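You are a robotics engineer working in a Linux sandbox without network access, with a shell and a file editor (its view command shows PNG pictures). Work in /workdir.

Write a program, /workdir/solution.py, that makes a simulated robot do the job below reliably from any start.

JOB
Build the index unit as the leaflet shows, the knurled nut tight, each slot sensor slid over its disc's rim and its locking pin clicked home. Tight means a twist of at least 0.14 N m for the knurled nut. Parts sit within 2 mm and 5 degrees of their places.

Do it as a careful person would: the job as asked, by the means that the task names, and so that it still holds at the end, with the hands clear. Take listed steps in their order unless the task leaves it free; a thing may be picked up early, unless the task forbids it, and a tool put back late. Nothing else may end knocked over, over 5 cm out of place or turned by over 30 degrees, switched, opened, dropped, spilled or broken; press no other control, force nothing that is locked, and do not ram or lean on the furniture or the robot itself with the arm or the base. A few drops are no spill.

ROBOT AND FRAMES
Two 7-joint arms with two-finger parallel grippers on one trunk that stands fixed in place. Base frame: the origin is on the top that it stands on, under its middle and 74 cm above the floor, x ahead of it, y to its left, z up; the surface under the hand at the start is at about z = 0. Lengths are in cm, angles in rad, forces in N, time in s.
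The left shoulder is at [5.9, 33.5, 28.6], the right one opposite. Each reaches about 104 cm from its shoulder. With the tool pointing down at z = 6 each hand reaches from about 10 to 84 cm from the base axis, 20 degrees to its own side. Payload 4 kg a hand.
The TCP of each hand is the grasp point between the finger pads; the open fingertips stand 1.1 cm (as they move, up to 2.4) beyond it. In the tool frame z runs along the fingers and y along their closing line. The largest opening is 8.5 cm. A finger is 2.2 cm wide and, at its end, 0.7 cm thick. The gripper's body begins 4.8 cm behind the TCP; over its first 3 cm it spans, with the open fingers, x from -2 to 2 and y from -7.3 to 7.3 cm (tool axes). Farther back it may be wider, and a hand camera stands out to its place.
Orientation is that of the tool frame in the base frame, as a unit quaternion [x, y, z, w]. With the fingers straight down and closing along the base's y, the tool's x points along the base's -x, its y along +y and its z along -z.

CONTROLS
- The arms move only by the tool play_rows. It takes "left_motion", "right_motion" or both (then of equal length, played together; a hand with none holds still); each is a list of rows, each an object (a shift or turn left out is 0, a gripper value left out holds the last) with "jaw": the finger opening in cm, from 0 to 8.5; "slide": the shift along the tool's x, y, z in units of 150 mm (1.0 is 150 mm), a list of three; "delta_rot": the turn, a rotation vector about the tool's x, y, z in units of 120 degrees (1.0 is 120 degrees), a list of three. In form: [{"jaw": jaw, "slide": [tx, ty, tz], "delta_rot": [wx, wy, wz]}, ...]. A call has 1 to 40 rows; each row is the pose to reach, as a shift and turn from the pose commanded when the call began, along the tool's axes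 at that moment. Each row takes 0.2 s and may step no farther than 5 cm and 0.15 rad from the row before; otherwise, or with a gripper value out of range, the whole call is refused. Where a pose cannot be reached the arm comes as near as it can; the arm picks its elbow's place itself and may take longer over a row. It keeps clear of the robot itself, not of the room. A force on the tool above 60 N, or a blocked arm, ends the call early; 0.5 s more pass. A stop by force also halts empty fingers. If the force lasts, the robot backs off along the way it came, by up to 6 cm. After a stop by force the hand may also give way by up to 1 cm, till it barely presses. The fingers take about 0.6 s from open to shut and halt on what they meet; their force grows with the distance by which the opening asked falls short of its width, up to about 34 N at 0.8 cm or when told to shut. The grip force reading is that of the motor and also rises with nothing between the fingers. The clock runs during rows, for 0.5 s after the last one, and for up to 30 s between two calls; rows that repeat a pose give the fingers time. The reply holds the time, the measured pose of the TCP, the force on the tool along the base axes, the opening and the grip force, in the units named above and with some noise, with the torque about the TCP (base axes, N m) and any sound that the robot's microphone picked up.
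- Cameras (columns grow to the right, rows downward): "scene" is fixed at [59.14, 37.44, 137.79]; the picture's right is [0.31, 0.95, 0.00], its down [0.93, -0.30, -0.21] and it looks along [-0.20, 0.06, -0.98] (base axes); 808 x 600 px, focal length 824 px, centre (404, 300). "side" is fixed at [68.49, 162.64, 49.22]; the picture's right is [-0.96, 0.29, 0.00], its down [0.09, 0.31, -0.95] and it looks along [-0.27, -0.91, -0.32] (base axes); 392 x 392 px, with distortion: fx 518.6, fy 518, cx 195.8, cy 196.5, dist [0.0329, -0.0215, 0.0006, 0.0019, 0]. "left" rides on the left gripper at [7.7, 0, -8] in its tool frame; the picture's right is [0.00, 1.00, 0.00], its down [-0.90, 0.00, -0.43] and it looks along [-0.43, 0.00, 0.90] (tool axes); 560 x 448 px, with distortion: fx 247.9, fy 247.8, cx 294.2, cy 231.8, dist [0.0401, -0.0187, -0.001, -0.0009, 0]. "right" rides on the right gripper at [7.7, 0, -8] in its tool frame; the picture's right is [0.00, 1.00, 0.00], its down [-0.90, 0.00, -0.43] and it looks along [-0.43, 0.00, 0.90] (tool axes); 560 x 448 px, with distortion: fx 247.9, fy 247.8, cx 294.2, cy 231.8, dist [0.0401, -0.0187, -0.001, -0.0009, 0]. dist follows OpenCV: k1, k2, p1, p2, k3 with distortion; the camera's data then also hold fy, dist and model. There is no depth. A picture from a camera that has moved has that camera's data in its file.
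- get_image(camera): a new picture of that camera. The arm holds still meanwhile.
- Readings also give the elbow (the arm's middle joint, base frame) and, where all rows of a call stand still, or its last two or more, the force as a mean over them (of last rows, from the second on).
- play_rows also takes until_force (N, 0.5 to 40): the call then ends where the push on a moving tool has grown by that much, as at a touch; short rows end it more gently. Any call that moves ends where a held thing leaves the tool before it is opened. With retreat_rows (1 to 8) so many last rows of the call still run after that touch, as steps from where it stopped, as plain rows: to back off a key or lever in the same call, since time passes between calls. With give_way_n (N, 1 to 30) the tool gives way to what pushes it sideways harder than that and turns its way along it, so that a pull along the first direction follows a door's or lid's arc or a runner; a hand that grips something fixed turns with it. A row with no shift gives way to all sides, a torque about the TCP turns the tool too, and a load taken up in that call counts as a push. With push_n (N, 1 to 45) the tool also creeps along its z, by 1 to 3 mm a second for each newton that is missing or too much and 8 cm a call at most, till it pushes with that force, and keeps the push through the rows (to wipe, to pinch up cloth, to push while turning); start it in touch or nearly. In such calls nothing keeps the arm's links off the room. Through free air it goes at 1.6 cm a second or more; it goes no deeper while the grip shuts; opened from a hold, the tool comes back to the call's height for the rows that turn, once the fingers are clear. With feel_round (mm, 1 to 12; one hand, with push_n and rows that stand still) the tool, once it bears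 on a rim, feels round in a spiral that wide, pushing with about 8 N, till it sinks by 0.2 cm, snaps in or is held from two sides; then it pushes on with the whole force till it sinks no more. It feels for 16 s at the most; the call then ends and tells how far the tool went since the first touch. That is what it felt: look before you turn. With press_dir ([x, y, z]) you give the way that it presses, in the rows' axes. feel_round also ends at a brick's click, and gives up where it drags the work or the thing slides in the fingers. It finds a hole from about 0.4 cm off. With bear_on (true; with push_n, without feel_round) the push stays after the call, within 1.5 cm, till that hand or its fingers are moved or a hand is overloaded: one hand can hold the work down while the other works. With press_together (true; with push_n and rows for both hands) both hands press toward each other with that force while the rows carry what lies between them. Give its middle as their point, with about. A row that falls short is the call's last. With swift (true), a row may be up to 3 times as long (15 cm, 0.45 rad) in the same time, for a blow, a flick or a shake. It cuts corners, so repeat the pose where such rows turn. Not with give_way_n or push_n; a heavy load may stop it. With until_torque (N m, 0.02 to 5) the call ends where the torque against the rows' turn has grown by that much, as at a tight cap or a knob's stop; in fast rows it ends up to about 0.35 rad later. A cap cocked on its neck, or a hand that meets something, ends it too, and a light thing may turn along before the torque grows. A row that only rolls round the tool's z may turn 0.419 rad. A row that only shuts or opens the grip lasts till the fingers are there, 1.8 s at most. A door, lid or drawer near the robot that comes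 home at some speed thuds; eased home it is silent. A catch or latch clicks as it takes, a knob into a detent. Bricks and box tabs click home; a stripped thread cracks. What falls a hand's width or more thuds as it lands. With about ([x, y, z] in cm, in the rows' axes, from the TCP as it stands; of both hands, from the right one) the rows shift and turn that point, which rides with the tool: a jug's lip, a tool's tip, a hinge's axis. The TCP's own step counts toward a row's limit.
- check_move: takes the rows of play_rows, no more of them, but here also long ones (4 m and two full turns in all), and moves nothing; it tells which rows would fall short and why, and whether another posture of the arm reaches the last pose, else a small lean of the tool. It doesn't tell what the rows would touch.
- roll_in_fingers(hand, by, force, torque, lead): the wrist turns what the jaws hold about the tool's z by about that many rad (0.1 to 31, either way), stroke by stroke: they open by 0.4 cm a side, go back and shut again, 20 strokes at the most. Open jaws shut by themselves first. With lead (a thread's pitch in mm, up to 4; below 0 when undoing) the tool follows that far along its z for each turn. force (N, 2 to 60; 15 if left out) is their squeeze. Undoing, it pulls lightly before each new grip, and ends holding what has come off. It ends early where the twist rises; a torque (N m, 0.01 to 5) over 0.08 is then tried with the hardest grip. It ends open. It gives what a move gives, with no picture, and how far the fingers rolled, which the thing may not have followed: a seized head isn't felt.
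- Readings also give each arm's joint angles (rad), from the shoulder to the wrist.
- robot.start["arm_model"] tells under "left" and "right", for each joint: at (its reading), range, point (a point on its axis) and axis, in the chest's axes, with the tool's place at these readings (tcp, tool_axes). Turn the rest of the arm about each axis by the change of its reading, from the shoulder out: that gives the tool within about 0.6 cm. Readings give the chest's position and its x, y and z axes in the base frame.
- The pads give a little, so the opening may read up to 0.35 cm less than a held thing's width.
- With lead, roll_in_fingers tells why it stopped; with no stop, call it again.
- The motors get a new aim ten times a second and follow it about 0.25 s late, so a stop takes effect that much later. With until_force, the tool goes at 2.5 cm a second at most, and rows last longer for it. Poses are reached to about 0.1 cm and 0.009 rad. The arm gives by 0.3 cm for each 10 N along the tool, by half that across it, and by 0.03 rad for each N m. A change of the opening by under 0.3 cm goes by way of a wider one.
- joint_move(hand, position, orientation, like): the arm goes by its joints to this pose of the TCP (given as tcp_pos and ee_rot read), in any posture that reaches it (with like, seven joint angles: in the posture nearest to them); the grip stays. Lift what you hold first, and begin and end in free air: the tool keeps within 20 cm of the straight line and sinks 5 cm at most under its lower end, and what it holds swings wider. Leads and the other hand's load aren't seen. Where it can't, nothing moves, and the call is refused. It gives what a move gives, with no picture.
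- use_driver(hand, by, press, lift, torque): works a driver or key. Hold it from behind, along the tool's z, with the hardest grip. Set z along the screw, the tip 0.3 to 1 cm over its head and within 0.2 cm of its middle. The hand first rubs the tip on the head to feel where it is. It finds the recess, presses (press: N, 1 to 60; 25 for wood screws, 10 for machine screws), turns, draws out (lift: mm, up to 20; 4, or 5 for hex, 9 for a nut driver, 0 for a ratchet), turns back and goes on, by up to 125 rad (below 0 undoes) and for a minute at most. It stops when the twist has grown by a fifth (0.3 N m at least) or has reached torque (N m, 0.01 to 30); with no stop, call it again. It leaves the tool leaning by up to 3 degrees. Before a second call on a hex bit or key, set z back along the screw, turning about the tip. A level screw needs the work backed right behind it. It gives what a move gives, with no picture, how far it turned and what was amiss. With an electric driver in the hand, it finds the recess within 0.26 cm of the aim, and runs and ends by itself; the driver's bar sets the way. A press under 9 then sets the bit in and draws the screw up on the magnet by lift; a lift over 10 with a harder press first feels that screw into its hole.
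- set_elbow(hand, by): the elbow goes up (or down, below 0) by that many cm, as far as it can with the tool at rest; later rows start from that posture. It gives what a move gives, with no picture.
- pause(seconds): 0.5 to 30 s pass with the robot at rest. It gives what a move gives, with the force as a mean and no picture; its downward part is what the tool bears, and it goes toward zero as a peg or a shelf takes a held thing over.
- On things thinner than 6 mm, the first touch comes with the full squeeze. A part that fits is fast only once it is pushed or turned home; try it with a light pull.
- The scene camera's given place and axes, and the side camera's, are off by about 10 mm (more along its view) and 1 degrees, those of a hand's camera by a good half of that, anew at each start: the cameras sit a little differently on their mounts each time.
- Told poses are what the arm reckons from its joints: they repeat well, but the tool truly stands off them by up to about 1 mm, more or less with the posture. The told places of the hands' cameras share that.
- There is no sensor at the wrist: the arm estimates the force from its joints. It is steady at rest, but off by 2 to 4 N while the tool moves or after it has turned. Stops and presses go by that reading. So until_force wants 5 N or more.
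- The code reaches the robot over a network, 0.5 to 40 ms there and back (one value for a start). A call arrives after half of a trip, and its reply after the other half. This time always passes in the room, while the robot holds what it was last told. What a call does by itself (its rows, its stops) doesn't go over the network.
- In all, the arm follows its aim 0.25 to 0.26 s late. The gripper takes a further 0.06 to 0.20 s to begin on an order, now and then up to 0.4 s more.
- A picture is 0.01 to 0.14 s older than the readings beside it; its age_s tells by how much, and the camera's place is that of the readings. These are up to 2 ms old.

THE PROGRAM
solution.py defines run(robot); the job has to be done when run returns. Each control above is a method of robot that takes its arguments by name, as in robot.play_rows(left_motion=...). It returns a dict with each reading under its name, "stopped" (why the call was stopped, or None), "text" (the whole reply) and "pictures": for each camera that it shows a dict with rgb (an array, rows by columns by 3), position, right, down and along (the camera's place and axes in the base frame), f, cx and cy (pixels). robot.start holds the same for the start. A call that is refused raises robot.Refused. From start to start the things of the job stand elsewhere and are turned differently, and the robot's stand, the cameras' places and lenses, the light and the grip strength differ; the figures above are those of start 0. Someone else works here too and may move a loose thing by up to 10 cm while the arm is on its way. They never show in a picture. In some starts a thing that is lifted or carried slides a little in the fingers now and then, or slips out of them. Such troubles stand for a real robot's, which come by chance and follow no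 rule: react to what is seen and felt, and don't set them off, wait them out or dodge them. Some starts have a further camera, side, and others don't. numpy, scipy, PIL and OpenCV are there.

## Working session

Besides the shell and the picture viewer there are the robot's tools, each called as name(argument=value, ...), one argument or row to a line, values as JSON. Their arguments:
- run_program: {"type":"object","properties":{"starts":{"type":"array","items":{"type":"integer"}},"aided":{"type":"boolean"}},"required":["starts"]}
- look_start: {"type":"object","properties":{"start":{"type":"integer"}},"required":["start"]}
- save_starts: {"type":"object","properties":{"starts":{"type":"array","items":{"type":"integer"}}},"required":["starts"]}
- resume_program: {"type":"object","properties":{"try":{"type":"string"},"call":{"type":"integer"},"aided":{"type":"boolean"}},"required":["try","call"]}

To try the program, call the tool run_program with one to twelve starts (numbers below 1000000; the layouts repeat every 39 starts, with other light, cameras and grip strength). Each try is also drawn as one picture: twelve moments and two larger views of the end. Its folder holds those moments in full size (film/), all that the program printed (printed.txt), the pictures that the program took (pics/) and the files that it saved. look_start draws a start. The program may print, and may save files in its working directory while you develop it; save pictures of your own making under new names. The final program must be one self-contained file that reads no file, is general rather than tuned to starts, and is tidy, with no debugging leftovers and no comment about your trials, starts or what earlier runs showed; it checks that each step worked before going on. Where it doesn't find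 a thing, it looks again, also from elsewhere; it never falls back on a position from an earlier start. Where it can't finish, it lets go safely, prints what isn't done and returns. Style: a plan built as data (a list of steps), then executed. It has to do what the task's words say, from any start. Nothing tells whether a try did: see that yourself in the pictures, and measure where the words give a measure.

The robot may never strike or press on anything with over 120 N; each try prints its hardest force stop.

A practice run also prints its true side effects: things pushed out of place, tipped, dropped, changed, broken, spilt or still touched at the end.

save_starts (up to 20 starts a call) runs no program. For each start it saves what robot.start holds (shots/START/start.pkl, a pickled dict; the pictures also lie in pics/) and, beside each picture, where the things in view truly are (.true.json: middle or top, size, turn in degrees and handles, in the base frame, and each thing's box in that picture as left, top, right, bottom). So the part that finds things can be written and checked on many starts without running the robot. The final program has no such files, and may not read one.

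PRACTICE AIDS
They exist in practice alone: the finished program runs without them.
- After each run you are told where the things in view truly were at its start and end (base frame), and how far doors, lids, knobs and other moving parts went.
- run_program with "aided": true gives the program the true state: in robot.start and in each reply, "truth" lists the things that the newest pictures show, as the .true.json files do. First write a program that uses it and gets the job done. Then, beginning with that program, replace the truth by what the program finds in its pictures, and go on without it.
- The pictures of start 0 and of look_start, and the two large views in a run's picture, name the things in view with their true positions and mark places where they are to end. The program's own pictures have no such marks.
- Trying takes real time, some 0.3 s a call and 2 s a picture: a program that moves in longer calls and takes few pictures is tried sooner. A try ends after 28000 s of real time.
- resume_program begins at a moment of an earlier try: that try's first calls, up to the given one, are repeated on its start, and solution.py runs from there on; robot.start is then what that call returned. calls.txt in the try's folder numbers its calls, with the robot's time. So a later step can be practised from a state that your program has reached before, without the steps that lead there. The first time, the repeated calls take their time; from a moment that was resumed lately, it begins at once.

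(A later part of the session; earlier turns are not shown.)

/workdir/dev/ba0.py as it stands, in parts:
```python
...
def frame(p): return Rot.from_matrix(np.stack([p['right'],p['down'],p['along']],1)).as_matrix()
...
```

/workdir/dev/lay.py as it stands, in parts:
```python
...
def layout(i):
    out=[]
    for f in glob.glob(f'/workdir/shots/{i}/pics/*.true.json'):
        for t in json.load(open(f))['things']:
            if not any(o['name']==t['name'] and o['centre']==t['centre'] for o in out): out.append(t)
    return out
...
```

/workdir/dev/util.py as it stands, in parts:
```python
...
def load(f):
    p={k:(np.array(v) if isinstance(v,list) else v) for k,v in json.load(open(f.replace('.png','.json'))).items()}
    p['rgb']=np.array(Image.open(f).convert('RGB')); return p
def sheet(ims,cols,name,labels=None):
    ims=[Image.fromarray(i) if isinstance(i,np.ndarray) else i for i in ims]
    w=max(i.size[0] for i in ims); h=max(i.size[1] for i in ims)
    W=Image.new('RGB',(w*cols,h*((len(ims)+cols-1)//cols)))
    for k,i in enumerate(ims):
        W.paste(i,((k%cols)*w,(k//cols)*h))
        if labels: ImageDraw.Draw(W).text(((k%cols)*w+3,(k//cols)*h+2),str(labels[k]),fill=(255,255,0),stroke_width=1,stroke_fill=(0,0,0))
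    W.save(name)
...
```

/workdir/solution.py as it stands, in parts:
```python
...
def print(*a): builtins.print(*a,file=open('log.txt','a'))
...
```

View /workdir/pics/a.png

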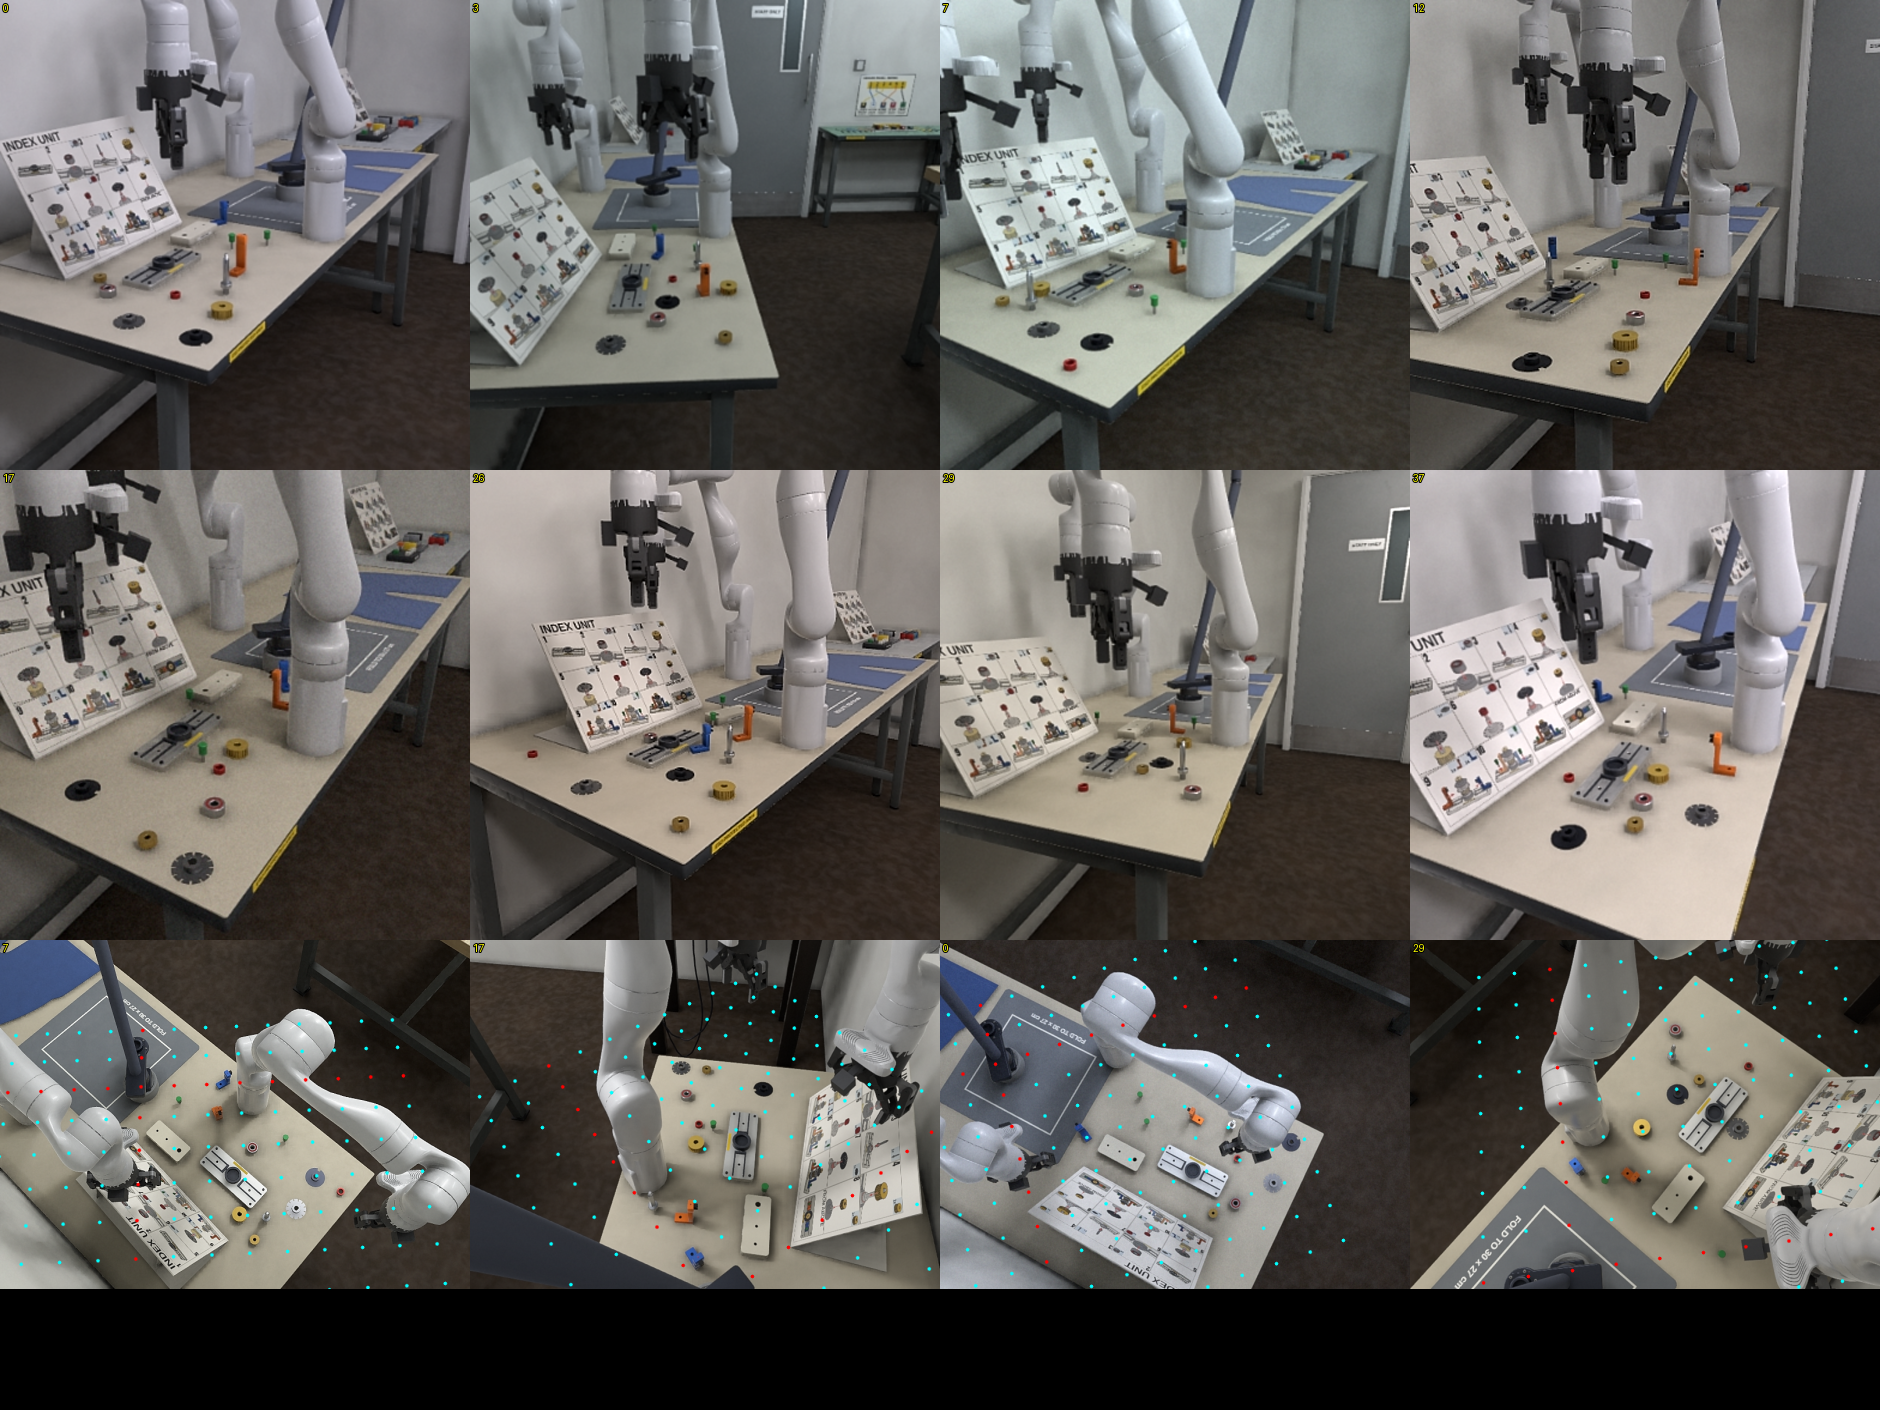

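```bash
mkdir -p /workdir/src && cd /workdir
cat > src/10_geometry.py <<'EOF'
import cv2
import numpy as np
from scipy.optimize import least_squares
from scipy.spatial.transform import Rotation


# ---------------------------------------------------------------- geometry

def pose(x=0.0, y=0.0, z=0.0, yaw=0.0, pitch=0.0, roll=0.0):
    """A 4 x 4 pose: turned about z, then about its own y and x."""
    matrix = np.eye(4)
    matrix[:3, :3] = Rotation.from_euler('ZYX', [yaw, pitch, roll], degrees=True).as_matrix()
    matrix[:3, 3] = x, y, z
    return matrix


def shift(vector):
    matrix = np.eye(4)
    matrix[:len(vector), 3] = vector
    return matrix


def raised(frame, height):
    return shift([0, 0, height]) @ frame


def twist(vector):
    """The pose for a shift and a rotation vector (rad), six numbers in all."""
    matrix = shift(vector[:3])
    matrix[:3, :3] = cv2.Rodrigues(np.array(vector[3:], float))[0]
    return matrix


def untwist(frame):
    return np.r_[frame[:3, 3], Rotation.from_matrix(frame[:3, :3]).as_rotvec()]


def inverse(frame):
    return np.linalg.inv(frame)


def apply(frame, points):
    return np.asarray(points) @ frame[:3, :3].T + frame[:3, 3]


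def heading(vector):
    return np.degrees(np.arctan2(vector[1], vector[0]))


def lean(frame):
    return np.degrees(np.arccos(np.clip(frame[2, 2], -1, 1)))


def wrap(angle, period=360):
    return (angle + period / 2) % period - period / 2


def tool_pose(point, yaw, tilt=0.0):
    """Fingers down and the camera looking toward yaw; tilt swings the fingers that way too."""
    return pose(*point, yaw, 180 - tilt)


def grid(*axes):
    return np.stack(np.meshgrid(*axes, indexing='ij'), -1).reshape(-1, len(axes))
EOF
cat > src/40_chain.py <<'EOF'


# -------------------------------------------------------------- kinematics

class Chain:
    """Forward and inverse kinematics of one arm, from the model that the robot tells."""

    LIMIT_MARGINS = np.array([0.1, 0.1, 0.1, 0.04, 0.1, 0.05, 0.3])

    def __init__(self, start, side):
        model = start['arm_model'][side]
        chest = shift(start['chest position'])
        chest[:3, :3] = np.transpose(start['chest axes'])
        tool = shift(model['tcp'])
        tool[:3, :3] = Rotation.from_matrix(np.transpose(model['tool_axes'])).as_matrix()
        self.tool = chest @ tool
        self.at = np.array(model['at'])
        self.axes = np.array(model['axis']) @ chest[:3, :3].T
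        self.points = apply(chest, model['point'])
        self.low = np.array(model['range'])[:, 0] + self.LIMIT_MARGINS
        self.high = np.array(model['range'])[:, 1] - self.LIMIT_MARGINS
        self.shoulder = np.r_[self.points[0, :2], self.points[1, 2]]
        ends = [self.shoulder, self.points[3], self.points[5], self.tool[:3, 3]]
        self.upper, self.fore, self.hand = np.linalg.norm(np.diff(ends, axis=0), axis=1)

    def forward(self, joints):
        """The tool's pose and its Jacobian."""
        moved, axes, points = np.eye(4), [], []
        for axis, point, angle in zip(self.axes, self.points, joints - self.at):
            axes.append(moved[:3, :3] @ axis)
            points.append(apply(moved, point))
            moved = moved @ twist(np.r_[point, axis * angle]) @ shift(-point)
        tool = moved @ self.tool
        return tool, np.hstack([np.cross(axes, tool[:3, 3] - points), axes]).T

    def wrist(self, tool):
        return tool[:3, 3] - self.hand * tool[:3, 2] - self.shoulder

    def elbow_bend(self, tool):
        span = np.sum(self.wrist(tool) ** 2) - self.upper ** 2 - self.fore ** 2
        return np.arccos(np.clip(span / (2 * self.upper * self.fore), -1, 1))

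    def spans(self, tool):
        return 0.3 < self.elbow_bend(tool) < self.high[3]

    def solve(self, goal):
        """Joint angles for a tool pose, elbow up and wrist unflipped; None if there are none."""
        if not self.spans(goal):
            return None
        wrist, bend = self.wrist(goal), self.elbow_bend(goal)
        reach = np.hypot(*wrist[:2])
        upper = np.arctan2(reach, wrist[2]) - np.arctan2(
            self.fore * np.sin(bend), self.upper + self.fore * np.cos(bend))
        fingers = np.pi - np.arctan2(goal[:2, 2] @ wrist[:2] / reach, -goal[2, 2])
        swing = np.radians(heading(wrist)) * self.axes[0, 2]
        joints = np.array([swing, upper, 0, bend, 0, fingers - upper - bend, 0])
        joints[6] = np.radians(heading((inverse(self.forward(joints)[0]) @ goal)[:, 0]))
        scale = np.array([1, 1, 1, 30, 30, 30])
        for _ in range(25):
            joints = np.clip(joints, self.low, self.high)
            tool, jacobian = self.forward(joints)
            error = np.r_[goal[:3, 3] - tool[:3, 3], untwist(goal @ inverse(tool))[3:]] * scale
            if np.linalg.norm(error) < 0.05:
                return joints
            free = jacobian * scale[:, None] * ((joints > self.low) & (joints < self.high))
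            step = free.T @ np.linalg.solve(free @ free.T + 4 * np.eye(6), error)
            joints = joints + step / max(1, np.abs(step).max() / 0.3)
        return None
EOF
cat > dev/survey0.py <<'EOF'

import pickle
def run(robot):
    L=Chain(robot.start,'left'); Rr=Chain(robot.start,'right'); out=[]
    def jm(side,T,q):
        r=robot.joint_move(hand=side,position=list(T[:3,3]),orientation=list(Rotation.from_matrix(T[:3,:3]).as_quat()),like=list(q))
        print(r['time_s'],np.round(np.array(r[side+'_joint angles'])-q,2),r['stopped']); return r
    up=lambda h:[{'slide':[0,0,-h*i/4/15]} for i in range(1,5)]
    robot.play_rows(left_motion=up(33-robot.start['left_tcp_pos'][2]),right_motion=up(40-robot.start['right_tcp_pos'][2]))
    q=np.array([Rr.at[0],-.3,0,1.7,0,1.74,Rr.at[6]]); jm('right',Rr.forward(q)[0],q)
    for az,r in [(55,48),(25,48),(-5,48),(-35,40),(-70,30),(-105,27),(-30,24),(15,24),(55,24)]:
        T=tool_pose(apply(pose(*L.shoulder[:2],33,az),[r,0,0]),az-90); q=L.solve(T)
        res=jm('left',T,q); g=robot.get_image(camera='left'); p=g['pictures']['left']; p['cmd']=T; p['w']=8.5; p['truth']=g.get('truth'); out.append(p)
    pickle.dump(out,open('views.pkl','wb'))
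EOF
cat src/10_geometry.py src/40_chain.py dev/survey0.py > solution.py
python - <<'EOF'
import pickle,time
exec(open('/workdir/solution.py').read())
s=pickle.load(open('/workdir/shots/0/start.pkl','rb'))
L=Chain(s,'left'); print(L.upper,L.fore,L.hand)
print({k:v for k,v in s['pictures']['left'].items() if k!='rgb'})
for az,r in [(55,48),(25,48),(-5,48),(-35,40),(-70,30),(-105,27),(-30,24),(15,24),(55,24)]:
    t=time.time(); T=tool_pose(apply(pose(*L.shoulder[:2],33,az),[r,0,0]),az-90); print(np.round(L.solve(T),2),time.time()-t)
for y,t in [(180,25),(150,30),(120,40),(0,-25)]:
    print(L.solve(tool_pose([21,35.8,4],y,t)))
EOF
```

```text
42.08980636686275 31.44017970686554 30.950001615508842
{'position': array([39.34, 57.1 , 34.55]), 'right': array([8.e-04, 1.e+00, 8.e-04]), 'down': array([ 0.9032, -0.0011,  0.4291]), 'along': array([ 4.291e-01,  3.000e-04, -9.032e-01]), 'f': 247.9, 'cx': 294.2, 'cy': 231.8, 'fy': 247.8, 'dist': array([ 0.0401, -0.0187, -0.001 , -0.0009,  0.    ]), 'model': 'radial', 'age_s': 0.029}
[-0.96  0.41  0.    1.26 -0.    1.47 -1.57] 0.004851818084716797
[-0.44  0.41  0.    1.26 -0.    1.47 -1.57] 0.0007622241973876953
[ 0.08  0.41  0.    1.26 -0.    1.47 -1.57] 0.0006935596466064453
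[ 0.61  0.22  0.    1.54 -0.    1.39 -1.57] 0.0006825923919677734
[ 1.22 -0.02  0.    1.8   0.    1.36 -1.57] 0.0006554126739501953
[ 1.83 -0.09  0.    1.87  0.    1.36 -1.57] 0.0006613731384277344
[ 0.52 -0.16  0.    1.93  0.    1.37 -1.57] 0.0006489753723144531
[-0.26 -0.16  0.    1.93  0.    1.37 -1.57] 0.0006511211395263672
[-0.96 -0.16  0.    1.93  0.    1.37 -1.57] 0.000682830810546875
[-0.07353569  0.6026565   0.04080543  2.40068162  0.04379034  0.57259436
  0.07013153]
[0.28296044 0.65078803 0.15390518 2.38856171 0.17071008 0.60354436
 0.2215432 ]
[0.71852133 0.76763835 0.26680764 2.3939065  0.30570925 0.62147295
 0.27421765]
[ 0.15111678  0.61824968  0.34200076  2.410185   -0.2222563   0.58683152
 -2.75433   ]
```

run_program(
  starts=[0,7,17,26,29,30,31,35,37,12,23,34],
  aided=true,
)

```text
start 0: the program ran to its end; ended at 27 s after 20 calls; force stops 0; side effects: none; picture: runs/025_start0/film.png
truly, at the start (base frame, cm): ball bearing middle [58.9, 52.6, 0.8], turned 120.0 degrees; index shaft middle [37.6, 58.5, 4.1], turned -75.0 degrees; timing pulley middle [40.8, 66.9, 0.9], turned 108.0 degrees; slotted disc middle [56.8, 64.7, 0.6], turned 15.0 degrees; spacer ring middle [47.1, 57.2, 0.5], turned 105.0 degrees; home disc middle [47.2, 73.6, 0.6], turned -168.0 degrees; short slot sensor middle [26.8, 16.8, 2.8], turned 19.0 degrees; tall slot sensor middle [32.1, 49.2, 3.9], turned 43.0 degrees; knurled nut middle [59.7, 45.7, 0.7], turned 0.0 degrees; locking pin middle [29.3, 35.4, 1.8], turned -120.0 degrees; locking pin middle [21.0, 35.8, 1.8], turned -61.0 degrees; index unit leaflet middle [57.9, 22.0, 13.3], turned -136.0 degrees; shaft board middle [35.7, 25.8, 1.1], turned -135.0 degrees
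truly, at the end (base frame, cm): ball bearing middle [58.9, 52.6, 0.8], turned 120.0 degrees; index shaft middle [37.6, 58.5, 4.1], turned -75.0 degrees; timing pulley middle [40.8, 66.9, 0.9], turned 108.0 degrees; slotted disc middle [56.8, 64.7, 0.6], turned 15.0 degrees; spacer ring middle [47.1, 57.2, 0.5], turned 105.0 degrees; home disc middle [47.2, 73.6, 0.6], turned -168.0 degrees; short slot sensor middle [26.8, 16.8, 2.8], turned 19.0 degrees; tall slot sensor middle [32.1, 49.2, 3.9], turned 43.0 degrees; knurled nut middle [59.7, 45.7, 0.7], turned 0.0 degrees; locking pin middle [29.3, 35.4, 1.8], turned -120.0 degrees; locking pin middle [21.0, 35.8, 1.8], turned -61.0 degrees; shaft board middle [35.7, 25.8, 1.1], turned -135.0 degrees
4.0 [ 0. -0.  0.  0.  0.  0. -0.] None
7.2 [ 0.01  0.    0.01 -0.   -0.01  0.    0.01] None
9.3 [ 0.02  0.    0.02 -0.   -0.    0.    0.  ] None
11.3 [ 0.01 -0.    0.02  0.   -0.    0.    0.01] None
13.4 [ 0. -0.  0.  0.  0. -0. -0.] None
15.6 [-0.16  0.   -0.16 -0.   -0.   -0.    0.01] None
18.1 [-0.12  0.   -0.11 -0.   -0.01  0.    0.01] None
22.1 [ 0. -0.  0.  0. -0.  0.  0.] None
24.8 [-0. -0.  0.  0. -0. -0.  0.] None
27.2 [ 0.03  0.    0.03  0.    0.   -0.    0.  ] None

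start 7: the program ran to its end; ended at 27 s after 20 calls; force stops 0; side effects: none; picture: runs/025_start7/film.png
truly, at the start (base frame, cm): ball bearing middle [21.0, 32.1, 0.8], turned -47.0 degrees; index shaft middle [41.0, 34.5, 4.1], turned 121.0 degrees; timing pulley middle [39.7, 27.5, 0.9], turned -132.0 degrees; slotted disc middle [38.8, 42.9, 0.6], turned 130.0 degrees; spacer ring middle [34.7, 55.6, 0.5], turned -175.0 degrees; home disc middle [30.2, 49.1, 0.6], turned -123.0 degrees; short slot sensor middle [-0.3, 24.9, 2.8], turned -61.0 degrees; tall slot sensor middle [10.2, 22.5, 3.9], turned -159.0 degrees; knurled nut middle [46.6, 31.1, 0.7], turned 143.0 degrees; locking pin middle [5.7, 11.3, 1.8], turned -71.0 degrees; locking pin middle [19.1, 41.5, 1.8], turned -130.0 degrees; index unit leaflet middle [37.0, 3.1, 13.3], turned -139.0 degrees; shaft board middle [18.0, 8.1, 1.1], turned -135.0 degrees
truly, at the end (base frame, cm): ball bearing middle [21.0, 32.1, 0.8], turned -47.0 degrees; index shaft middle [41.0, 34.5, 4.1], turned 121.0 degrees; timing pulley middle [39.7, 27.5, 0.9], turned -132.0 degrees; slotted disc middle [38.8, 42.9, 0.6], turned 130.0 degrees; spacer ring middle [34.7, 55.6, 0.5], turned -175.0 degrees; home disc middle [30.2, 49.1, 0.6], turned -123.0 degrees; short slot sensor middle [-0.3, 24.9, 2.8], turned -61.0 degrees; tall slot sensor middle [10.2, 22.5, 3.9], turned -159.0 degrees; knurled nut middle [46.6, 31.1, 0.7], turned 143.0 degrees; locking pin middle [5.7, 11.3, 1.8], turned -71.0 degrees; locking pin middle [19.1, 41.5, 1.8], turned -130.0 degrees
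3.8 [ 0.   -0.01  0.    0.    0.   -0.    0.  ] None
6.9 [ 0.    0.    0.   -0.   -0.    0.01  0.  ] None
9.0 [ 0.02  0.    0.03 -0.   -0.01  0.01  0.  ] None
11.0 [ 0.01 -0.    0.01 -0.   -0.01  0.    0.  ] None
13.0 [ 0.   -0.   -0.    0.    0.   -0.01 -0.01] None
15.2 [-0.18  0.   -0.17 -0.   -0.    0.    0.  ] None
17.7 [-0.06  0.   -0.06 -0.   -0.   -0.    0.01] None
21.6 [ 0.03 -0.    0.02  0.    0.   -0.   -0.  ] None
24.3 [ 0.01 -0.    0.01  0.   -0.    0.    0.  ] None
26.7 [ 0.02 -0.    0.02  0.    0.   -0.   -0.01] None

start 17: the program ran to its end; ended at 28 s after 20 calls; force stops 0; side effects: none; picture: runs/025_start17/film.png
truly, at the start (base frame, cm): ball bearing middle [27.2, 47.3, 0.8], turned -104.0 degrees; index shaft middle [2.7, 24.9, 4.1], turned -15.0 degrees; timing pulley middle [20.0, 32.8, 0.9], turned -4.0 degrees; slotted disc middle [32.4, 57.5, 0.6], turned 105.0 degrees; spacer ring middle [24.3, 37.5, 0.5], turned 105.0 degrees; home disc middle [46.0, 36.9, 0.6], turned -119.0 degrees; short slot sensor middle [3.4, 10.1, 2.8], turned 87.0 degrees; tall slot sensor middle [7.1, 18.6, 3.9], turned 139.0 degrees; knurled nut middle [37.4, 51.8, 0.7], turned 25.0 degrees; locking pin middle [26.3, 34.1, 1.8], turned -126.0 degrees; locking pin middle [24.8, 13.2, 1.8], turned -126.0 degrees; index unit leaflet middle [43.3, 6.0, 13.3], turned -141.0 degrees; shaft board middle [18.0, 8.1, 1.1], turned -135.0 degrees
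truly, at the end (base frame, cm): ball bearing middle [27.2, 47.3, 0.8], turned -104.0 degrees; index shaft middle [2.7, 24.9, 4.1], turned -15.0 degrees; timing pulley middle [20.0, 32.8, 0.9], turned -4.0 degrees; slotted disc middle [32.4, 57.5, 0.6], turned 105.0 degrees; spacer ring middle [24.3, 37.5, 0.5], turned 105.0 degrees; home disc middle [46.0, 36.9, 0.6], turned -119.0 degrees; short slot sensor middle [3.4, 10.1, 2.8], turned 87.0 degrees; tall slot sensor middle [7.1, 18.6, 3.9], turned 139.0 degrees; knurled nut middle [37.4, 51.8, 0.7], turned 25.0 degrees; locking pin middle [26.3, 34.1, 1.8], turned -126.0 degrees; locking pin middle [24.8, 13.2, 1.8], turned -126.0 degrees
4.1 [-0. -0.  0.  0.  0.  0. -0.] None
7.9 [ 0. -0.  0.  0.  0. -0.  0.] None
10.0 [ 0.02 -0.    0.03  0.01 -0.01 -0.01  0.01] None
12.1 [ 0.01 -0.    0.02  0.   -0.01 -0.    0.01] None
14.1 [-0.01 -0.   -0.01  0.    0.   -0.   -0.  ] None
16.3 [-0.15  0.   -0.14 -0.   -0.   -0.    0.01] None
18.6 [-0.15  0.   -0.14 -0.01 -0.01  0.    0.02] None
22.5 [ 0.    0.    0.01 -0.   -0.    0.    0.01] None
25.2 [ 0.01  0.    0.   -0.    0.    0.    0.  ] None
27.7 [ 0.03  0.    0.02 -0.    0.01  0.   -0.01] None

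start 26: the program ran to its end; ended at 28 s after 20 calls; force stops 0; side effects: none; picture: runs/025_start26/film.png
truly, at the start (base frame, cm): ball bearing middle [39.8, 27.7, 0.8], turned -113.0 degrees; index shaft middle [24.5, 42.0, 4.1], turned 83.0 degrees; timing pulley middle [28.2, 55.3, 0.9], turned -11.0 degrees; slotted disc middle [52.1, 48.8, 0.6], turned -85.0 degrees; spacer ring middle [64.6, 32.6, 0.5], turned 101.0 degrees; home disc middle [34.9, 46.2, 0.6], turned 156.0 degrees; short slot sensor middle [29.0, 34.6, 2.8], turned 17.0 degrees; tall slot sensor middle [18.3, 29.2, 3.9], turned 20.0 degrees; knurled nut middle [36.7, 64.8, 0.7], turned -64.0 degrees; locking pin middle [18.6, 4.3, 1.8], turned 16.0 degrees; locking pin middle [23.9, 19.4, 1.8], turned -135.0 degrees; index unit leaflet middle [45.6, 11.5, 13.3], turned -134.0 degrees; shaft board middle [18.7, 14.2, 1.1], turned -149.0 degrees
truly, at the end (base frame, cm): ball bearing middle [39.8, 27.7, 0.8], turned -113.0 degrees; index shaft middle [24.5, 42.0, 4.1], turned 83.0 degrees; timing pulley middle [28.2, 55.3, 0.9], turned -11.0 degrees; slotted disc middle [52.1, 48.8, 0.6], turned -85.0 degrees; spacer ring middle [64.6, 32.6, 0.5], turned 101.0 degrees; home disc middle [34.9, 46.2, 0.6], turned 156.0 degrees; short slot sensor middle [29.0, 34.6, 2.8], turned 17.0 degrees; tall slot sensor middle [18.3, 29.2, 3.9], turned 20.0 degrees; knurled nut middle [36.7, 64.8, 0.7], turned -64.0 degrees; locking pin middle [18.6, 4.3, 1.8], turned 16.0 degrees; locking pin middle [23.9, 19.4, 1.8], turned -135.0 degrees
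3.8 [-0.  0. -0.  0.  0.  0. -0.] None
7.8 [ 0.  0.  0. -0. -0.  0.  0.] None
9.9 [ 0.01 -0.    0.02  0.01 -0.   -0.01  0.01] None
12.2 [ 0.01  0.    0.02 -0.   -0.    0.    0.01] None
14.2 [ 0.   -0.    0.    0.    0.   -0.01  0.  ] None
16.4 [-0.11  0.01 -0.12 -0.01 -0.    0.01 -0.  ] None
18.6 [-0.07  0.01 -0.07 -0.01 -0.01  0.01  0.01] None
22.6 [ 0.    0.    0.01 -0.   -0.    0.    0.01] None
25.3 [ 0.02  0.    0.02  0.    0.   -0.   -0.  ] None
27.7 [ 0.03  0.    0.02  0.    0.01  0.   -0.01] None

start 29: the program ran to its end; ended at 28 s after 20 calls; force stops 0; side effects: none; picture: runs/025_start29/film.png
truly, at the start (base frame, cm): ball bearing middle [29.5, 56.5, 0.8], turned 120.0 degrees; index shaft middle [27.6, 48.9, 4.1], turned -118.0 degrees; timing pulley middle [18.3, 31.5, 0.9], turned 12.0 degrees; slotted disc middle [41.5, 29.2, 0.6], turned -162.0 degrees; spacer ring middle [46.8, 44.9, 0.5], turned 119.0 degrees; home disc middle [28.1, 39.4, 0.6], turned 45.0 degrees; short slot sensor middle [2.7, 23.3, 2.8], turned 124.0 degrees; tall slot sensor middle [14.9, 20.0, 3.9], turned 134.0 degrees; knurled nut middle [33.7, 42.4, 0.7], turned 16.0 degrees; locking pin middle [8.8, 19.6, 1.8], turned 172.0 degrees; locking pin middle [32.6, 1.4, 1.8], turned 91.0 degrees; index unit leaflet middle [56.6, 18.6, 13.3], turned -136.0 degrees; shaft board middle [25.1, 15.2, 1.1], turned -135.0 degrees
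truly, at the end (base frame, cm): ball bearing middle [29.5, 56.5, 0.8], turned 120.0 degrees; index shaft middle [27.6, 48.9, 4.1], turned -118.0 degrees; timing pulley middle [18.3, 31.5, 0.9], turned 12.0 degrees; slotted disc middle [41.5, 29.2, 0.6], turned -162.0 degrees; spacer ring middle [46.8, 44.9, 0.5], turned 119.0 degrees; home disc middle [28.1, 39.4, 0.6], turned 45.0 degrees; short slot sensor middle [2.7, 23.3, 2.8], turned 124.0 degrees; tall slot sensor middle [14.9, 20.0, 3.9], turned 134.0 degrees; knurled nut middle [33.7, 42.4, 0.7], turned 16.0 degrees; locking pin middle [8.8, 19.6, 1.8], turned 172.0 degrees; locking pin middle [32.6, 1.4, 1.8], turned 91.0 degrees
3.9 [-0.03  0.   -0.02  0.   -0.    0.    0.01] None
7.3 [ 0.  0.  0. -0. -0.  0.  0.] None
9.6 [ 0.02 -0.    0.02  0.   -0.    0.    0.  ] None
11.8 [ 0.01  0.    0.01 -0.   -0.    0.   -0.01] None
13.8 [-0.01 -0.   -0.01 -0.    0.    0.   -0.  ] None
16.0 [-0.19  0.   -0.19 -0.   -0.    0.    0.  ] None
18.7 [-0.13  0.   -0.12 -0.   -0.01  0.    0.01] None
22.6 [ 0.01  0.    0.01 -0.    0.    0.01 -0.  ] None
25.3 [ 0.02 -0.    0.02  0.   -0.   -0.   -0.  ] None
27.8 [ 0.03 -0.    0.03  0.    0.    0.    0.  ] None

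start 30: the program ran to its end; ended at 28 s after 20 calls; force stops 0; side effects: none; picture: runs/025_start30/film.png
truly, at the start (base frame, cm): ball bearing middle [47.7, 55.3, 0.8], turned 33.0 degrees; index shaft middle [45.6, 30.3, 4.1], turned -170.0 degrees; timing pulley middle [39.5, 53.1, 0.9], turned -23.0 degrees; slotted disc middle [57.8, 54.7, 0.6], turned 65.0 degrees; spacer ring middle [42.5, 72.9, 0.5], turned 81.0 degrees; home disc middle [64.4, 49.5, 0.6], turned -48.0 degrees; short slot sensor middle [19.9, 12.7, 3.0], turned -173.0 degrees; tall slot sensor middle [33.7, 4.2, 3.9], turned -62.0 degrees; knurled nut middle [50.9, 40.8, 0.7], turned 10.0 degrees; locking pin middle [31.5, 53.9, 1.8], turned 101.0 degrees; locking pin middle [45.8, 37.1, 1.8], turned -76.0 degrees; index unit leaflet middle [55.0, 19.5, 13.3], turned -135.0 degrees; shaft board middle [32.2, 22.3, 1.1], turned -135.0 degrees
truly, at the end (base frame, cm): ball bearing middle [47.7, 55.3, 0.8], turned 33.0 degrees; index shaft middle [45.6, 30.3, 4.1], turned -170.0 degrees; timing pulley middle [39.5, 53.1, 0.9], turned -23.0 degrees; slotted disc middle [57.8, 54.7, 0.6], turned 65.0 degrees; spacer ring middle [42.5, 72.9, 0.5], turned 81.0 degrees; home disc middle [64.4, 49.5, 0.6], turned -48.0 degrees; short slot sensor middle [19.9, 12.7, 3.0], turned -173.0 degrees; tall slot sensor middle [33.7, 4.2, 3.9], turned -62.0 degrees; knurled nut middle [50.9, 40.8, 0.7], turned 10.0 degrees; locking pin middle [31.5, 53.9, 1.8], turned 101.0 degrees; locking pin middle [45.8, 37.1, 1.8], turned -76.0 degrees
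3.9 [ 0.  0.  0.  0.  0.  0. -0.] None
7.9 [ 0.01  0.    0.01 -0.   -0.    0.    0.  ] None
10.0 [ 0.02 -0.    0.03 -0.   -0.01  0.    0.01] None
12.0 [ 0.01 -0.    0.02  0.   -0.   -0.    0.01] None
14.0 [-0.   -0.   -0.01  0.    0.01  0.   -0.01] None
16.2 [-0.18 -0.   -0.18 -0.   -0.01 -0.    0.01] None
18.7 [-0.09  0.   -0.09 -0.   -0.   -0.    0.  ] None
22.6 [-0.  0. -0. -0. -0.  0.  0.] None
25.2 [ 0.03  0.    0.03 -0.    0.    0.   -0.  ] None
27.7 [ 0.06 -0.    0.05  0.    0.   -0.   -0.  ] None

start 31: the program ran to its end; ended at 27 s after 20 calls; force stops 0; side effects: none; picture: runs/025_start31/film.png
truly, at the start (base frame, cm): ball bearing middle [50.2, 58.6, 0.8], turned -143.0 degrees; index shaft middle [18.4, 40.4, 4.1], turned -41.0 degrees; timing pulley middle [65.1, 51.2, 0.9], turned 147.0 degrees; slotted disc middle [48.1, 67.8, 0.6], turned 4.0 degrees; spacer ring middle [55.1, 63.5, 0.5], turned -142.0 degrees; home disc middle [58.7, 71.0, 0.6], turned 22.0 degrees; short slot sensor middle [35.5, 43.8, 2.8], turned 111.0 degrees; tall slot sensor middle [39.7, 63.1, 3.9], turned -147.0 degrees; knurled nut middle [37.0, 57.2, 0.7], turned -55.0 degrees; locking pin middle [33.6, 18.9, 1.8], turned -35.0 degrees; locking pin middle [60.9, 46.6, 0.7], turned 43.0 degrees; index unit leaflet middle [61.2, 26.9, 13.3], turned -136.0 degrees; shaft board middle [39.2, 29.4, 1.1], turned -135.0 degrees
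truly, at the end (base frame, cm): ball bearing middle [50.2, 58.6, 0.8], turned -143.0 degrees; index shaft middle [18.4, 40.4, 4.1], turned -41.0 degrees; timing pulley middle [65.1, 51.2, 0.9], turned 147.0 degrees; slotted disc middle [48.1, 67.8, 0.6], turned 4.0 degrees; spacer ring middle [55.1, 63.5, 0.5], turned -142.0 degrees; home disc middle [58.7, 71.0, 0.6], turned 22.0 degrees; short slot sensor middle [35.5, 43.8, 2.8], turned 111.0 degrees; tall slot sensor middle [39.7, 63.1, 3.9], turned -147.0 degrees; knurled nut middle [37.0, 57.2, 0.7], turned -55.0 degrees; locking pin middle [33.6, 18.9, 1.8], turned -35.0 degrees; locking pin middle [60.9, 46.6, 0.7], turned 43.0 degrees; shaft board middle [39.2, 29.4, 1.1], turned -135.0 degrees
3.8 [ 0. -0.  0.  0.  0.  0.  0.] None
7.0 [ 0.01  0.    0.01 -0.   -0.    0.    0.01] None
9.1 [ 0.02 -0.    0.03  0.01 -0.01 -0.01  0.01] None
11.1 [ 0.01 -0.    0.01  0.   -0.    0.   -0.  ] None
13.1 [ 0.  0. -0.  0.  0.  0. -0.] None
15.3 [-0.16  0.01 -0.16 -0.01 -0.    0.    0.  ] None
17.8 [-0.1   0.   -0.09 -0.   -0.01 -0.    0.01] None
21.6 [ 0.    0.    0.01 -0.   -0.    0.    0.  ] None
24.3 [ 0.01 -0.    0.01  0.    0.   -0.   -0.01] None
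26.7 [ 0.02  0.    0.02 -0.    0.    0.   -0.  ] None

start 35: the program ran to its end; ended at 27 s after 20 calls; force stops 0; side effects: none; picture: runs/025_start35/film.png
truly, at the start (base frame, cm): ball bearing middle [32.4, 55.1, 0.8], turned 2.0 degrees; index shaft middle [29.2, 40.9, 4.1], turned 128.0 degrees; timing pulley middle [20.4, 36.1, 0.9], turned 116.0 degrees; slotted disc middle [22.5, 21.8, 0.6], turned -46.0 degrees; spacer ring middle [19.1, 29.0, 0.5], turned 83.0 degrees; home disc middle [37.0, 62.5, 0.6], turned 157.0 degrees; short slot sensor middle [43.0, 47.0, 2.8], turned -40.0 degrees; tall slot sensor middle [12.5, 14.2, 3.9], turned 54.0 degrees; knurled nut middle [51.8, 38.5, 0.7], turned 93.0 degrees; locking pin middle [16.5, 25.4, 1.8], turned 86.0 degrees; locking pin middle [30.5, 4.6, 0.7], turned -137.0 degrees; index unit leaflet middle [55.3, 15.4, 13.3], turned -142.0 degrees; shaft board middle [25.8, 12.7, 1.1], turned -119.0 degrees
truly, at the end (base frame, cm): ball bearing middle [32.4, 55.1, 0.8], turned 2.0 degrees; index shaft middle [29.2, 40.9, 4.1], turned 128.0 degrees; timing pulley middle [20.4, 36.1, 0.9], turned 116.0 degrees; slotted disc middle [22.5, 21.8, 0.6], turned -46.0 degrees; spacer ring middle [19.1, 29.0, 0.5], turned 83.0 degrees; home disc middle [37.0, 62.5, 0.6], turned 157.0 degrees; short slot sensor middle [43.0, 47.0, 2.8], turned -40.0 degrees; tall slot sensor middle [12.5, 14.2, 3.9], turned 54.0 degrees; knurled nut middle [51.8, 38.5, 0.7], turned 93.0 degrees; locking pin middle [16.5, 25.4, 1.8], turned 86.0 degrees; locking pin middle [30.5, 4.6, 0.7], turned -137.0 degrees
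4.0 [-0.   -0.   -0.01  0.    0.   -0.   -0.  ] None
7.5 [ 0.01  0.    0.01 -0.   -0.    0.01  0.  ] None
9.6 [ 0.02 -0.    0.03  0.   -0.01 -0.    0.01] None
11.6 [ 0.01 -0.    0.02  0.   -0.   -0.    0.  ] None
13.6 [ 0. -0. -0.  0.  0. -0. -0.] None
15.8 [-0.2  0.  -0.2 -0.  -0.  -0.   0. ] None
18.4 [-0.15  0.   -0.14 -0.   -0.01 -0.    0.02] None
22.2 [ 0.01 -0.    0.01  0.   -0.   -0.    0.  ] None
24.9 [ 0.02 -0.    0.03  0.   -0.    0.    0.  ] None
27.4 [ 0.03 -0.    0.03  0.    0.01 -0.   -0.01] None

start 37: the program ran to its end; ended at 27 s after 20 calls; force stops 0; side effects: none; picture: runs/025_start37/film.png
truly, at the start (base frame, cm): ball bearing middle [34.6, 43.5, 0.8], turned 92.0 degrees; index shaft middle [23.0, 25.8, 4.1], turned -93.0 degrees; timing pulley middle [29.1, 37.1, 0.9], turned -81.0 degrees; slotted disc middle [26.7, 49.3, 0.6], turned -15.0 degrees; spacer ring middle [44.4, 31.4, 0.5], turned -16.0 degrees; home disc middle [47.9, 45.9, 0.6], turned 27.0 degrees; short slot sensor middle [28.9, 1.8, 2.8], turned -161.0 degrees; tall slot sensor middle [17.4, 39.8, 3.9], turned 142.0 degrees; knurled nut middle [37.8, 48.2, 0.7], turned 35.0 degrees; locking pin middle [23.2, 3.1, 1.8], turned 2.0 degrees; locking pin middle [2.2, 22.0, 1.8], turned -61.0 degrees; index unit leaflet middle [54.3, 18.3, 13.3], turned -142.0 degrees; shaft board middle [25.1, 15.2, 1.1], turned -135.0 degrees
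truly, at the end (base frame, cm): ball bearing middle [34.6, 43.5, 0.8], turned 92.0 degrees; index shaft middle [23.0, 25.8, 4.1], turned -93.0 degrees; timing pulley middle [29.1, 37.1, 0.9], turned -81.0 degrees; slotted disc middle [26.7, 49.3, 0.6], turned -15.0 degrees; spacer ring middle [44.4, 31.4, 0.5], turned -16.0 degrees; home disc middle [47.9, 45.9, 0.6], turned 27.0 degrees; short slot sensor middle [28.9, 1.8, 2.8], turned -161.0 degrees; tall slot sensor middle [17.4, 39.8, 3.9], turned 142.0 degrees; knurled nut middle [37.8, 48.2, 0.7], turned 35.0 degrees; locking pin middle [23.2, 3.1, 1.8], turned 2.0 degrees; locking pin middle [2.2, 22.0, 1.8], turned -61.0 degrees
4.0 [-0.01  0.   -0.    0.   -0.   -0.    0.01] None
7.8 [ 0.   -0.    0.01  0.   -0.   -0.    0.  ] None
9.8 [ 0.01 -0.    0.02  0.01 -0.01 -0.01  0.  ] None
12.0 [ 0.01  0.    0.02 -0.01 -0.    0.01  0.01] None
14.0 [-0.   -0.   -0.01  0.01  0.01 -0.01 -0.01] None
16.2 [-0.1   0.   -0.1  -0.   -0.    0.01 -0.  ] None
18.4 [-0.09  0.   -0.08 -0.   -0.01  0.    0.01] None
22.3 [ 0.    0.    0.01 -0.   -0.    0.    0.01] None
25.0 [-0.  0. -0.  0. -0. -0.  0.] None
27.4 [ 0.03 -0.    0.03  0.    0.    0.   -0.  ] None

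start 12: the program ran to its end; ended at 27 s after 20 calls; force stops 0; side effects: none; picture: runs/025_start12/film.png
truly, at the start (base frame, cm): ball bearing middle [34.9, 55.8, 0.8], turned 41.0 degrees; index shaft middle [43.6, 32.1, 4.1], turned -143.0 degrees; timing pulley middle [40.3, 64.1, 0.9], turned 164.0 degrees; slotted disc middle [50.8, 38.4, 0.6], turned 39.0 degrees; spacer ring middle [27.6, 44.2, 0.5], turned 37.0 degrees; home disc middle [54.4, 63.8, 0.6], turned -163.0 degrees; short slot sensor middle [35.5, 4.5, 2.8], turned -105.0 degrees; tall slot sensor middle [14.8, 40.3, 3.9], turned -36.0 degrees; knurled nut middle [44.3, 71.6, 0.7], turned 128.0 degrees; locking pin middle [13.6, 26.3, 1.8], turned 27.0 degrees; locking pin middle [27.1, 27.0, 1.8], turned 75.0 degrees; shaft board middle [32.2, 22.3, 1.1], turned -135.0 degrees; index unit leaflet middle [59.9, 24.1, 13.3], turned -128.0 degrees
truly, at the end (base frame, cm): ball bearing middle [34.9, 55.8, 0.8], turned 41.0 degrees; index shaft middle [43.6, 32.1, 4.1], turned -143.0 degrees; timing pulley middle [40.3, 64.1, 0.9], turned 164.0 degrees; slotted disc middle [50.8, 38.4, 0.6], turned 39.0 degrees; spacer ring middle [27.6, 44.2, 0.5], turned 37.0 degrees; home disc middle [54.4, 63.8, 0.6], turned -163.0 degrees; short slot sensor middle [35.5, 4.5, 2.8], turned -105.0 degrees; tall slot sensor middle [14.8, 40.3, 3.9], turned -36.0 degrees; knurled nut middle [44.3, 71.6, 0.7], turned 128.0 degrees; locking pin middle [13.6, 26.3, 1.8], turned 27.0 degrees; locking pin middle [27.1, 27.0, 1.8], turned 75.0 degrees
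3.8 [ 0.    0.    0.01  0.   -0.    0.   -0.  ] None
6.9 [ 0.01 -0.    0.02  0.   -0.01 -0.    0.01] None
9.0 [ 0.02  0.    0.02 -0.   -0.01  0.    0.01] None
11.1 [ 0.01  0.    0.01 -0.    0.    0.   -0.  ] None
13.2 [-0.    0.   -0.01 -0.    0.    0.   -0.01] None
15.4 [-0.12  0.01 -0.12 -0.   -0.    0.   -0.  ] None
17.6 [-0.06 -0.   -0.05 -0.   -0.01 -0.    0.01] None
21.5 [ 0.01  0.    0.01  0.   -0.    0.    0.01] None
24.3 [ 0.02 -0.    0.02 -0.   -0.    0.   -0.  ] None
26.7 [ 0.02  0.    0.02  0.    0.    0.   -0.  ] None

start 23: the program ran to its end; ended at 27 s after 20 calls; force stops 0; side effects: none; picture: runs/025_start23/film.png
truly, at the start (base frame, cm): ball bearing middle [34.2, 62.2, 0.8], turned -44.0 degrees; index shaft middle [13.0, 27.9, 4.1], turned -124.0 degrees; timing pulley middle [48.3, 67.6, 0.9], turned 120.0 degrees; slotted disc middle [46.9, 56.3, 0.6], turned 123.0 degrees; spacer ring middle [71.5, 45.7, 0.5], turned 124.0 degrees; home disc middle [44.9, 33.0, 0.6], turned -113.0 degrees; short slot sensor middle [28.8, 34.3, 2.8], turned -138.0 degrees; tall slot sensor middle [34.8, 46.2, 3.9], turned 52.0 degrees; knurled nut middle [60.5, 53.0, 0.7], turned -172.0 degrees; locking pin middle [18.1, 38.7, 1.8], turned -63.0 degrees; locking pin middle [41.8, 27.3, 1.8], turned 15.0 degrees; index unit leaflet middle [57.2, 19.9, 13.3], turned -128.0 degrees; shaft board middle [32.2, 22.3, 1.1], turned -135.0 degrees
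truly, at the end (base frame, cm): ball bearing middle [34.2, 62.2, 0.8], turned -44.0 degrees; index shaft middle [13.0, 27.9, 4.1], turned -124.0 degrees; timing pulley middle [48.3, 67.6, 0.9], turned 120.0 degrees; slotted disc middle [46.9, 56.3, 0.6], turned 123.0 degrees; spacer ring middle [71.5, 45.7, 0.5], turned 124.0 degrees; home disc middle [44.9, 33.0, 0.6], turned -113.0 degrees; short slot sensor middle [28.8, 34.3, 2.8], turned -138.0 degrees; tall slot sensor middle [34.8, 46.2, 3.9], turned 52.0 degrees; knurled nut middle [60.5, 53.0, 0.7], turned -172.0 degrees; locking pin middle [18.1, 38.7, 1.8], turned -63.0 degrees; locking pin middle [41.8, 27.3, 1.8], turned 15.0 degrees
3.8 [-0.  0. -0. -0.  0.  0. -0.] None
7.0 [ 0.01  0.    0.03  0.   -0.01  0.    0.01] None
9.2 [ 0.01  0.    0.01 -0.   -0.    0.   -0.  ] None
11.4 [ 0.01 -0.    0.01  0.    0.   -0.   -0.  ] None
13.5 [-0.01 -0.   -0.02  0.    0.01 -0.   -0.  ] None
15.6 [-0.15  0.   -0.15  0.   -0.   -0.    0.  ] None
17.9 [-0.08  0.   -0.07 -0.   -0.   -0.    0.  ] None
21.8 [ 0.   -0.   -0.    0.    0.   -0.   -0.01] None
24.5 [ 0.01  0.    0.01 -0.   -0.    0.    0.  ] None
26.9 [ 0.03  0.    0.03  0.    0.01 -0.   -0.01] None

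start 34: the program ran to its end; ended at 28 s after 20 calls; force stops 0; side effects: none; picture: runs/025_start34/film.png
truly, at the start (base frame, cm): ball bearing middle [60.3, 44.1, 0.8], turned 129.0 degrees; index shaft middle [36.5, 43.8, 4.1], turned 76.0 degrees; timing pulley middle [70.3, 60.1, 0.9], turned 139.0 degrees; slotted disc middle [66.7, 53.6, 0.6], turned 36.0 degrees; spacer ring middle [59.1, 62.3, 0.5], turned 164.0 degrees; home disc middle [47.7, 61.8, 0.6], turned -111.0 degrees; short slot sensor middle [23.4, 34.6, 2.8], turned -133.0 degrees; tall slot sensor middle [24.9, 52.1, 3.9], turned 6.0 degrees; knurled nut middle [40.7, 67.6, 0.7], turned -85.0 degrees; locking pin middle [31.3, 41.8, 1.8], turned 76.0 degrees; locking pin middle [35.2, 38.6, 1.8], turned 177.0 degrees; shaft board middle [39.2, 29.4, 1.1], turned -135.0 degrees; index unit leaflet middle [67.8, 30.5, 13.3], turned -139.0 degrees
truly, at the end (base frame, cm): ball bearing middle [60.3, 44.1, 0.8], turned 129.0 degrees; index shaft middle [36.5, 43.8, 4.1], turned 76.0 degrees; timing pulley middle [70.3, 60.1, 0.9], turned 139.0 degrees; slotted disc middle [66.7, 53.6, 0.6], turned 36.0 degrees; spacer ring middle [59.1, 62.3, 0.5], turned 164.0 degrees; home disc middle [47.7, 61.8, 0.6], turned -111.0 degrees; short slot sensor middle [23.4, 34.6, 2.8], turned -133.0 degrees; tall slot sensor middle [24.9, 52.1, 3.9], turned 6.0 degrees; knurled nut middle [40.7, 67.6, 0.7], turned -85.0 degrees; locking pin middle [31.3, 41.8, 1.8], turned 76.0 degrees; locking pin middle [35.2, 38.6, 1.8], turned 177.0 degrees; shaft board middle [39.2, 29.4, 1.1], turned -135.0 degrees
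4.0 [-0.01 -0.   -0.    0.   -0.   -0.   -0.  ] None
8.0 [ 0.02  0.    0.03 -0.01 -0.01  0.01  0.01] None
10.1 [ 0.02 -0.    0.03  0.01 -0.01 -0.    0.01] None
12.2 [ 0.01 -0.    0.01 -0.   -0.   -0.    0.01] None
14.2 [ 0. -0. -0.  0.  0. -0. -0.] None
16.4 [-0.22  0.   -0.22 -0.    0.   -0.   -0.  ] None
19.1 [-0.11 -0.   -0.1  -0.   -0.01 -0.    0.01] None
23.0 [-0.01  0.   -0.   -0.   -0.    0.    0.  ] None
25.7 [ 0.02  0.    0.02 -0.    0.    0.    0.  ] None
28.1 [ 0.05  0.    0.04  0.    0.01  0.   -0.01] None
```

```bash
cd /workdir
python -c "
import sys; sys.path.insert(0,'dev')
from util import *
o=pickle.load(open('runs/025_start17/views.pkl','rb'))
o2=pickle.load(open('runs/025_start30/views.pkl','rb'))
sheet([p['rgb'] for p in o+[o2[1],o2[4],o2[7]]],3,'pics/a.png')"
```

```text
(no output)
```

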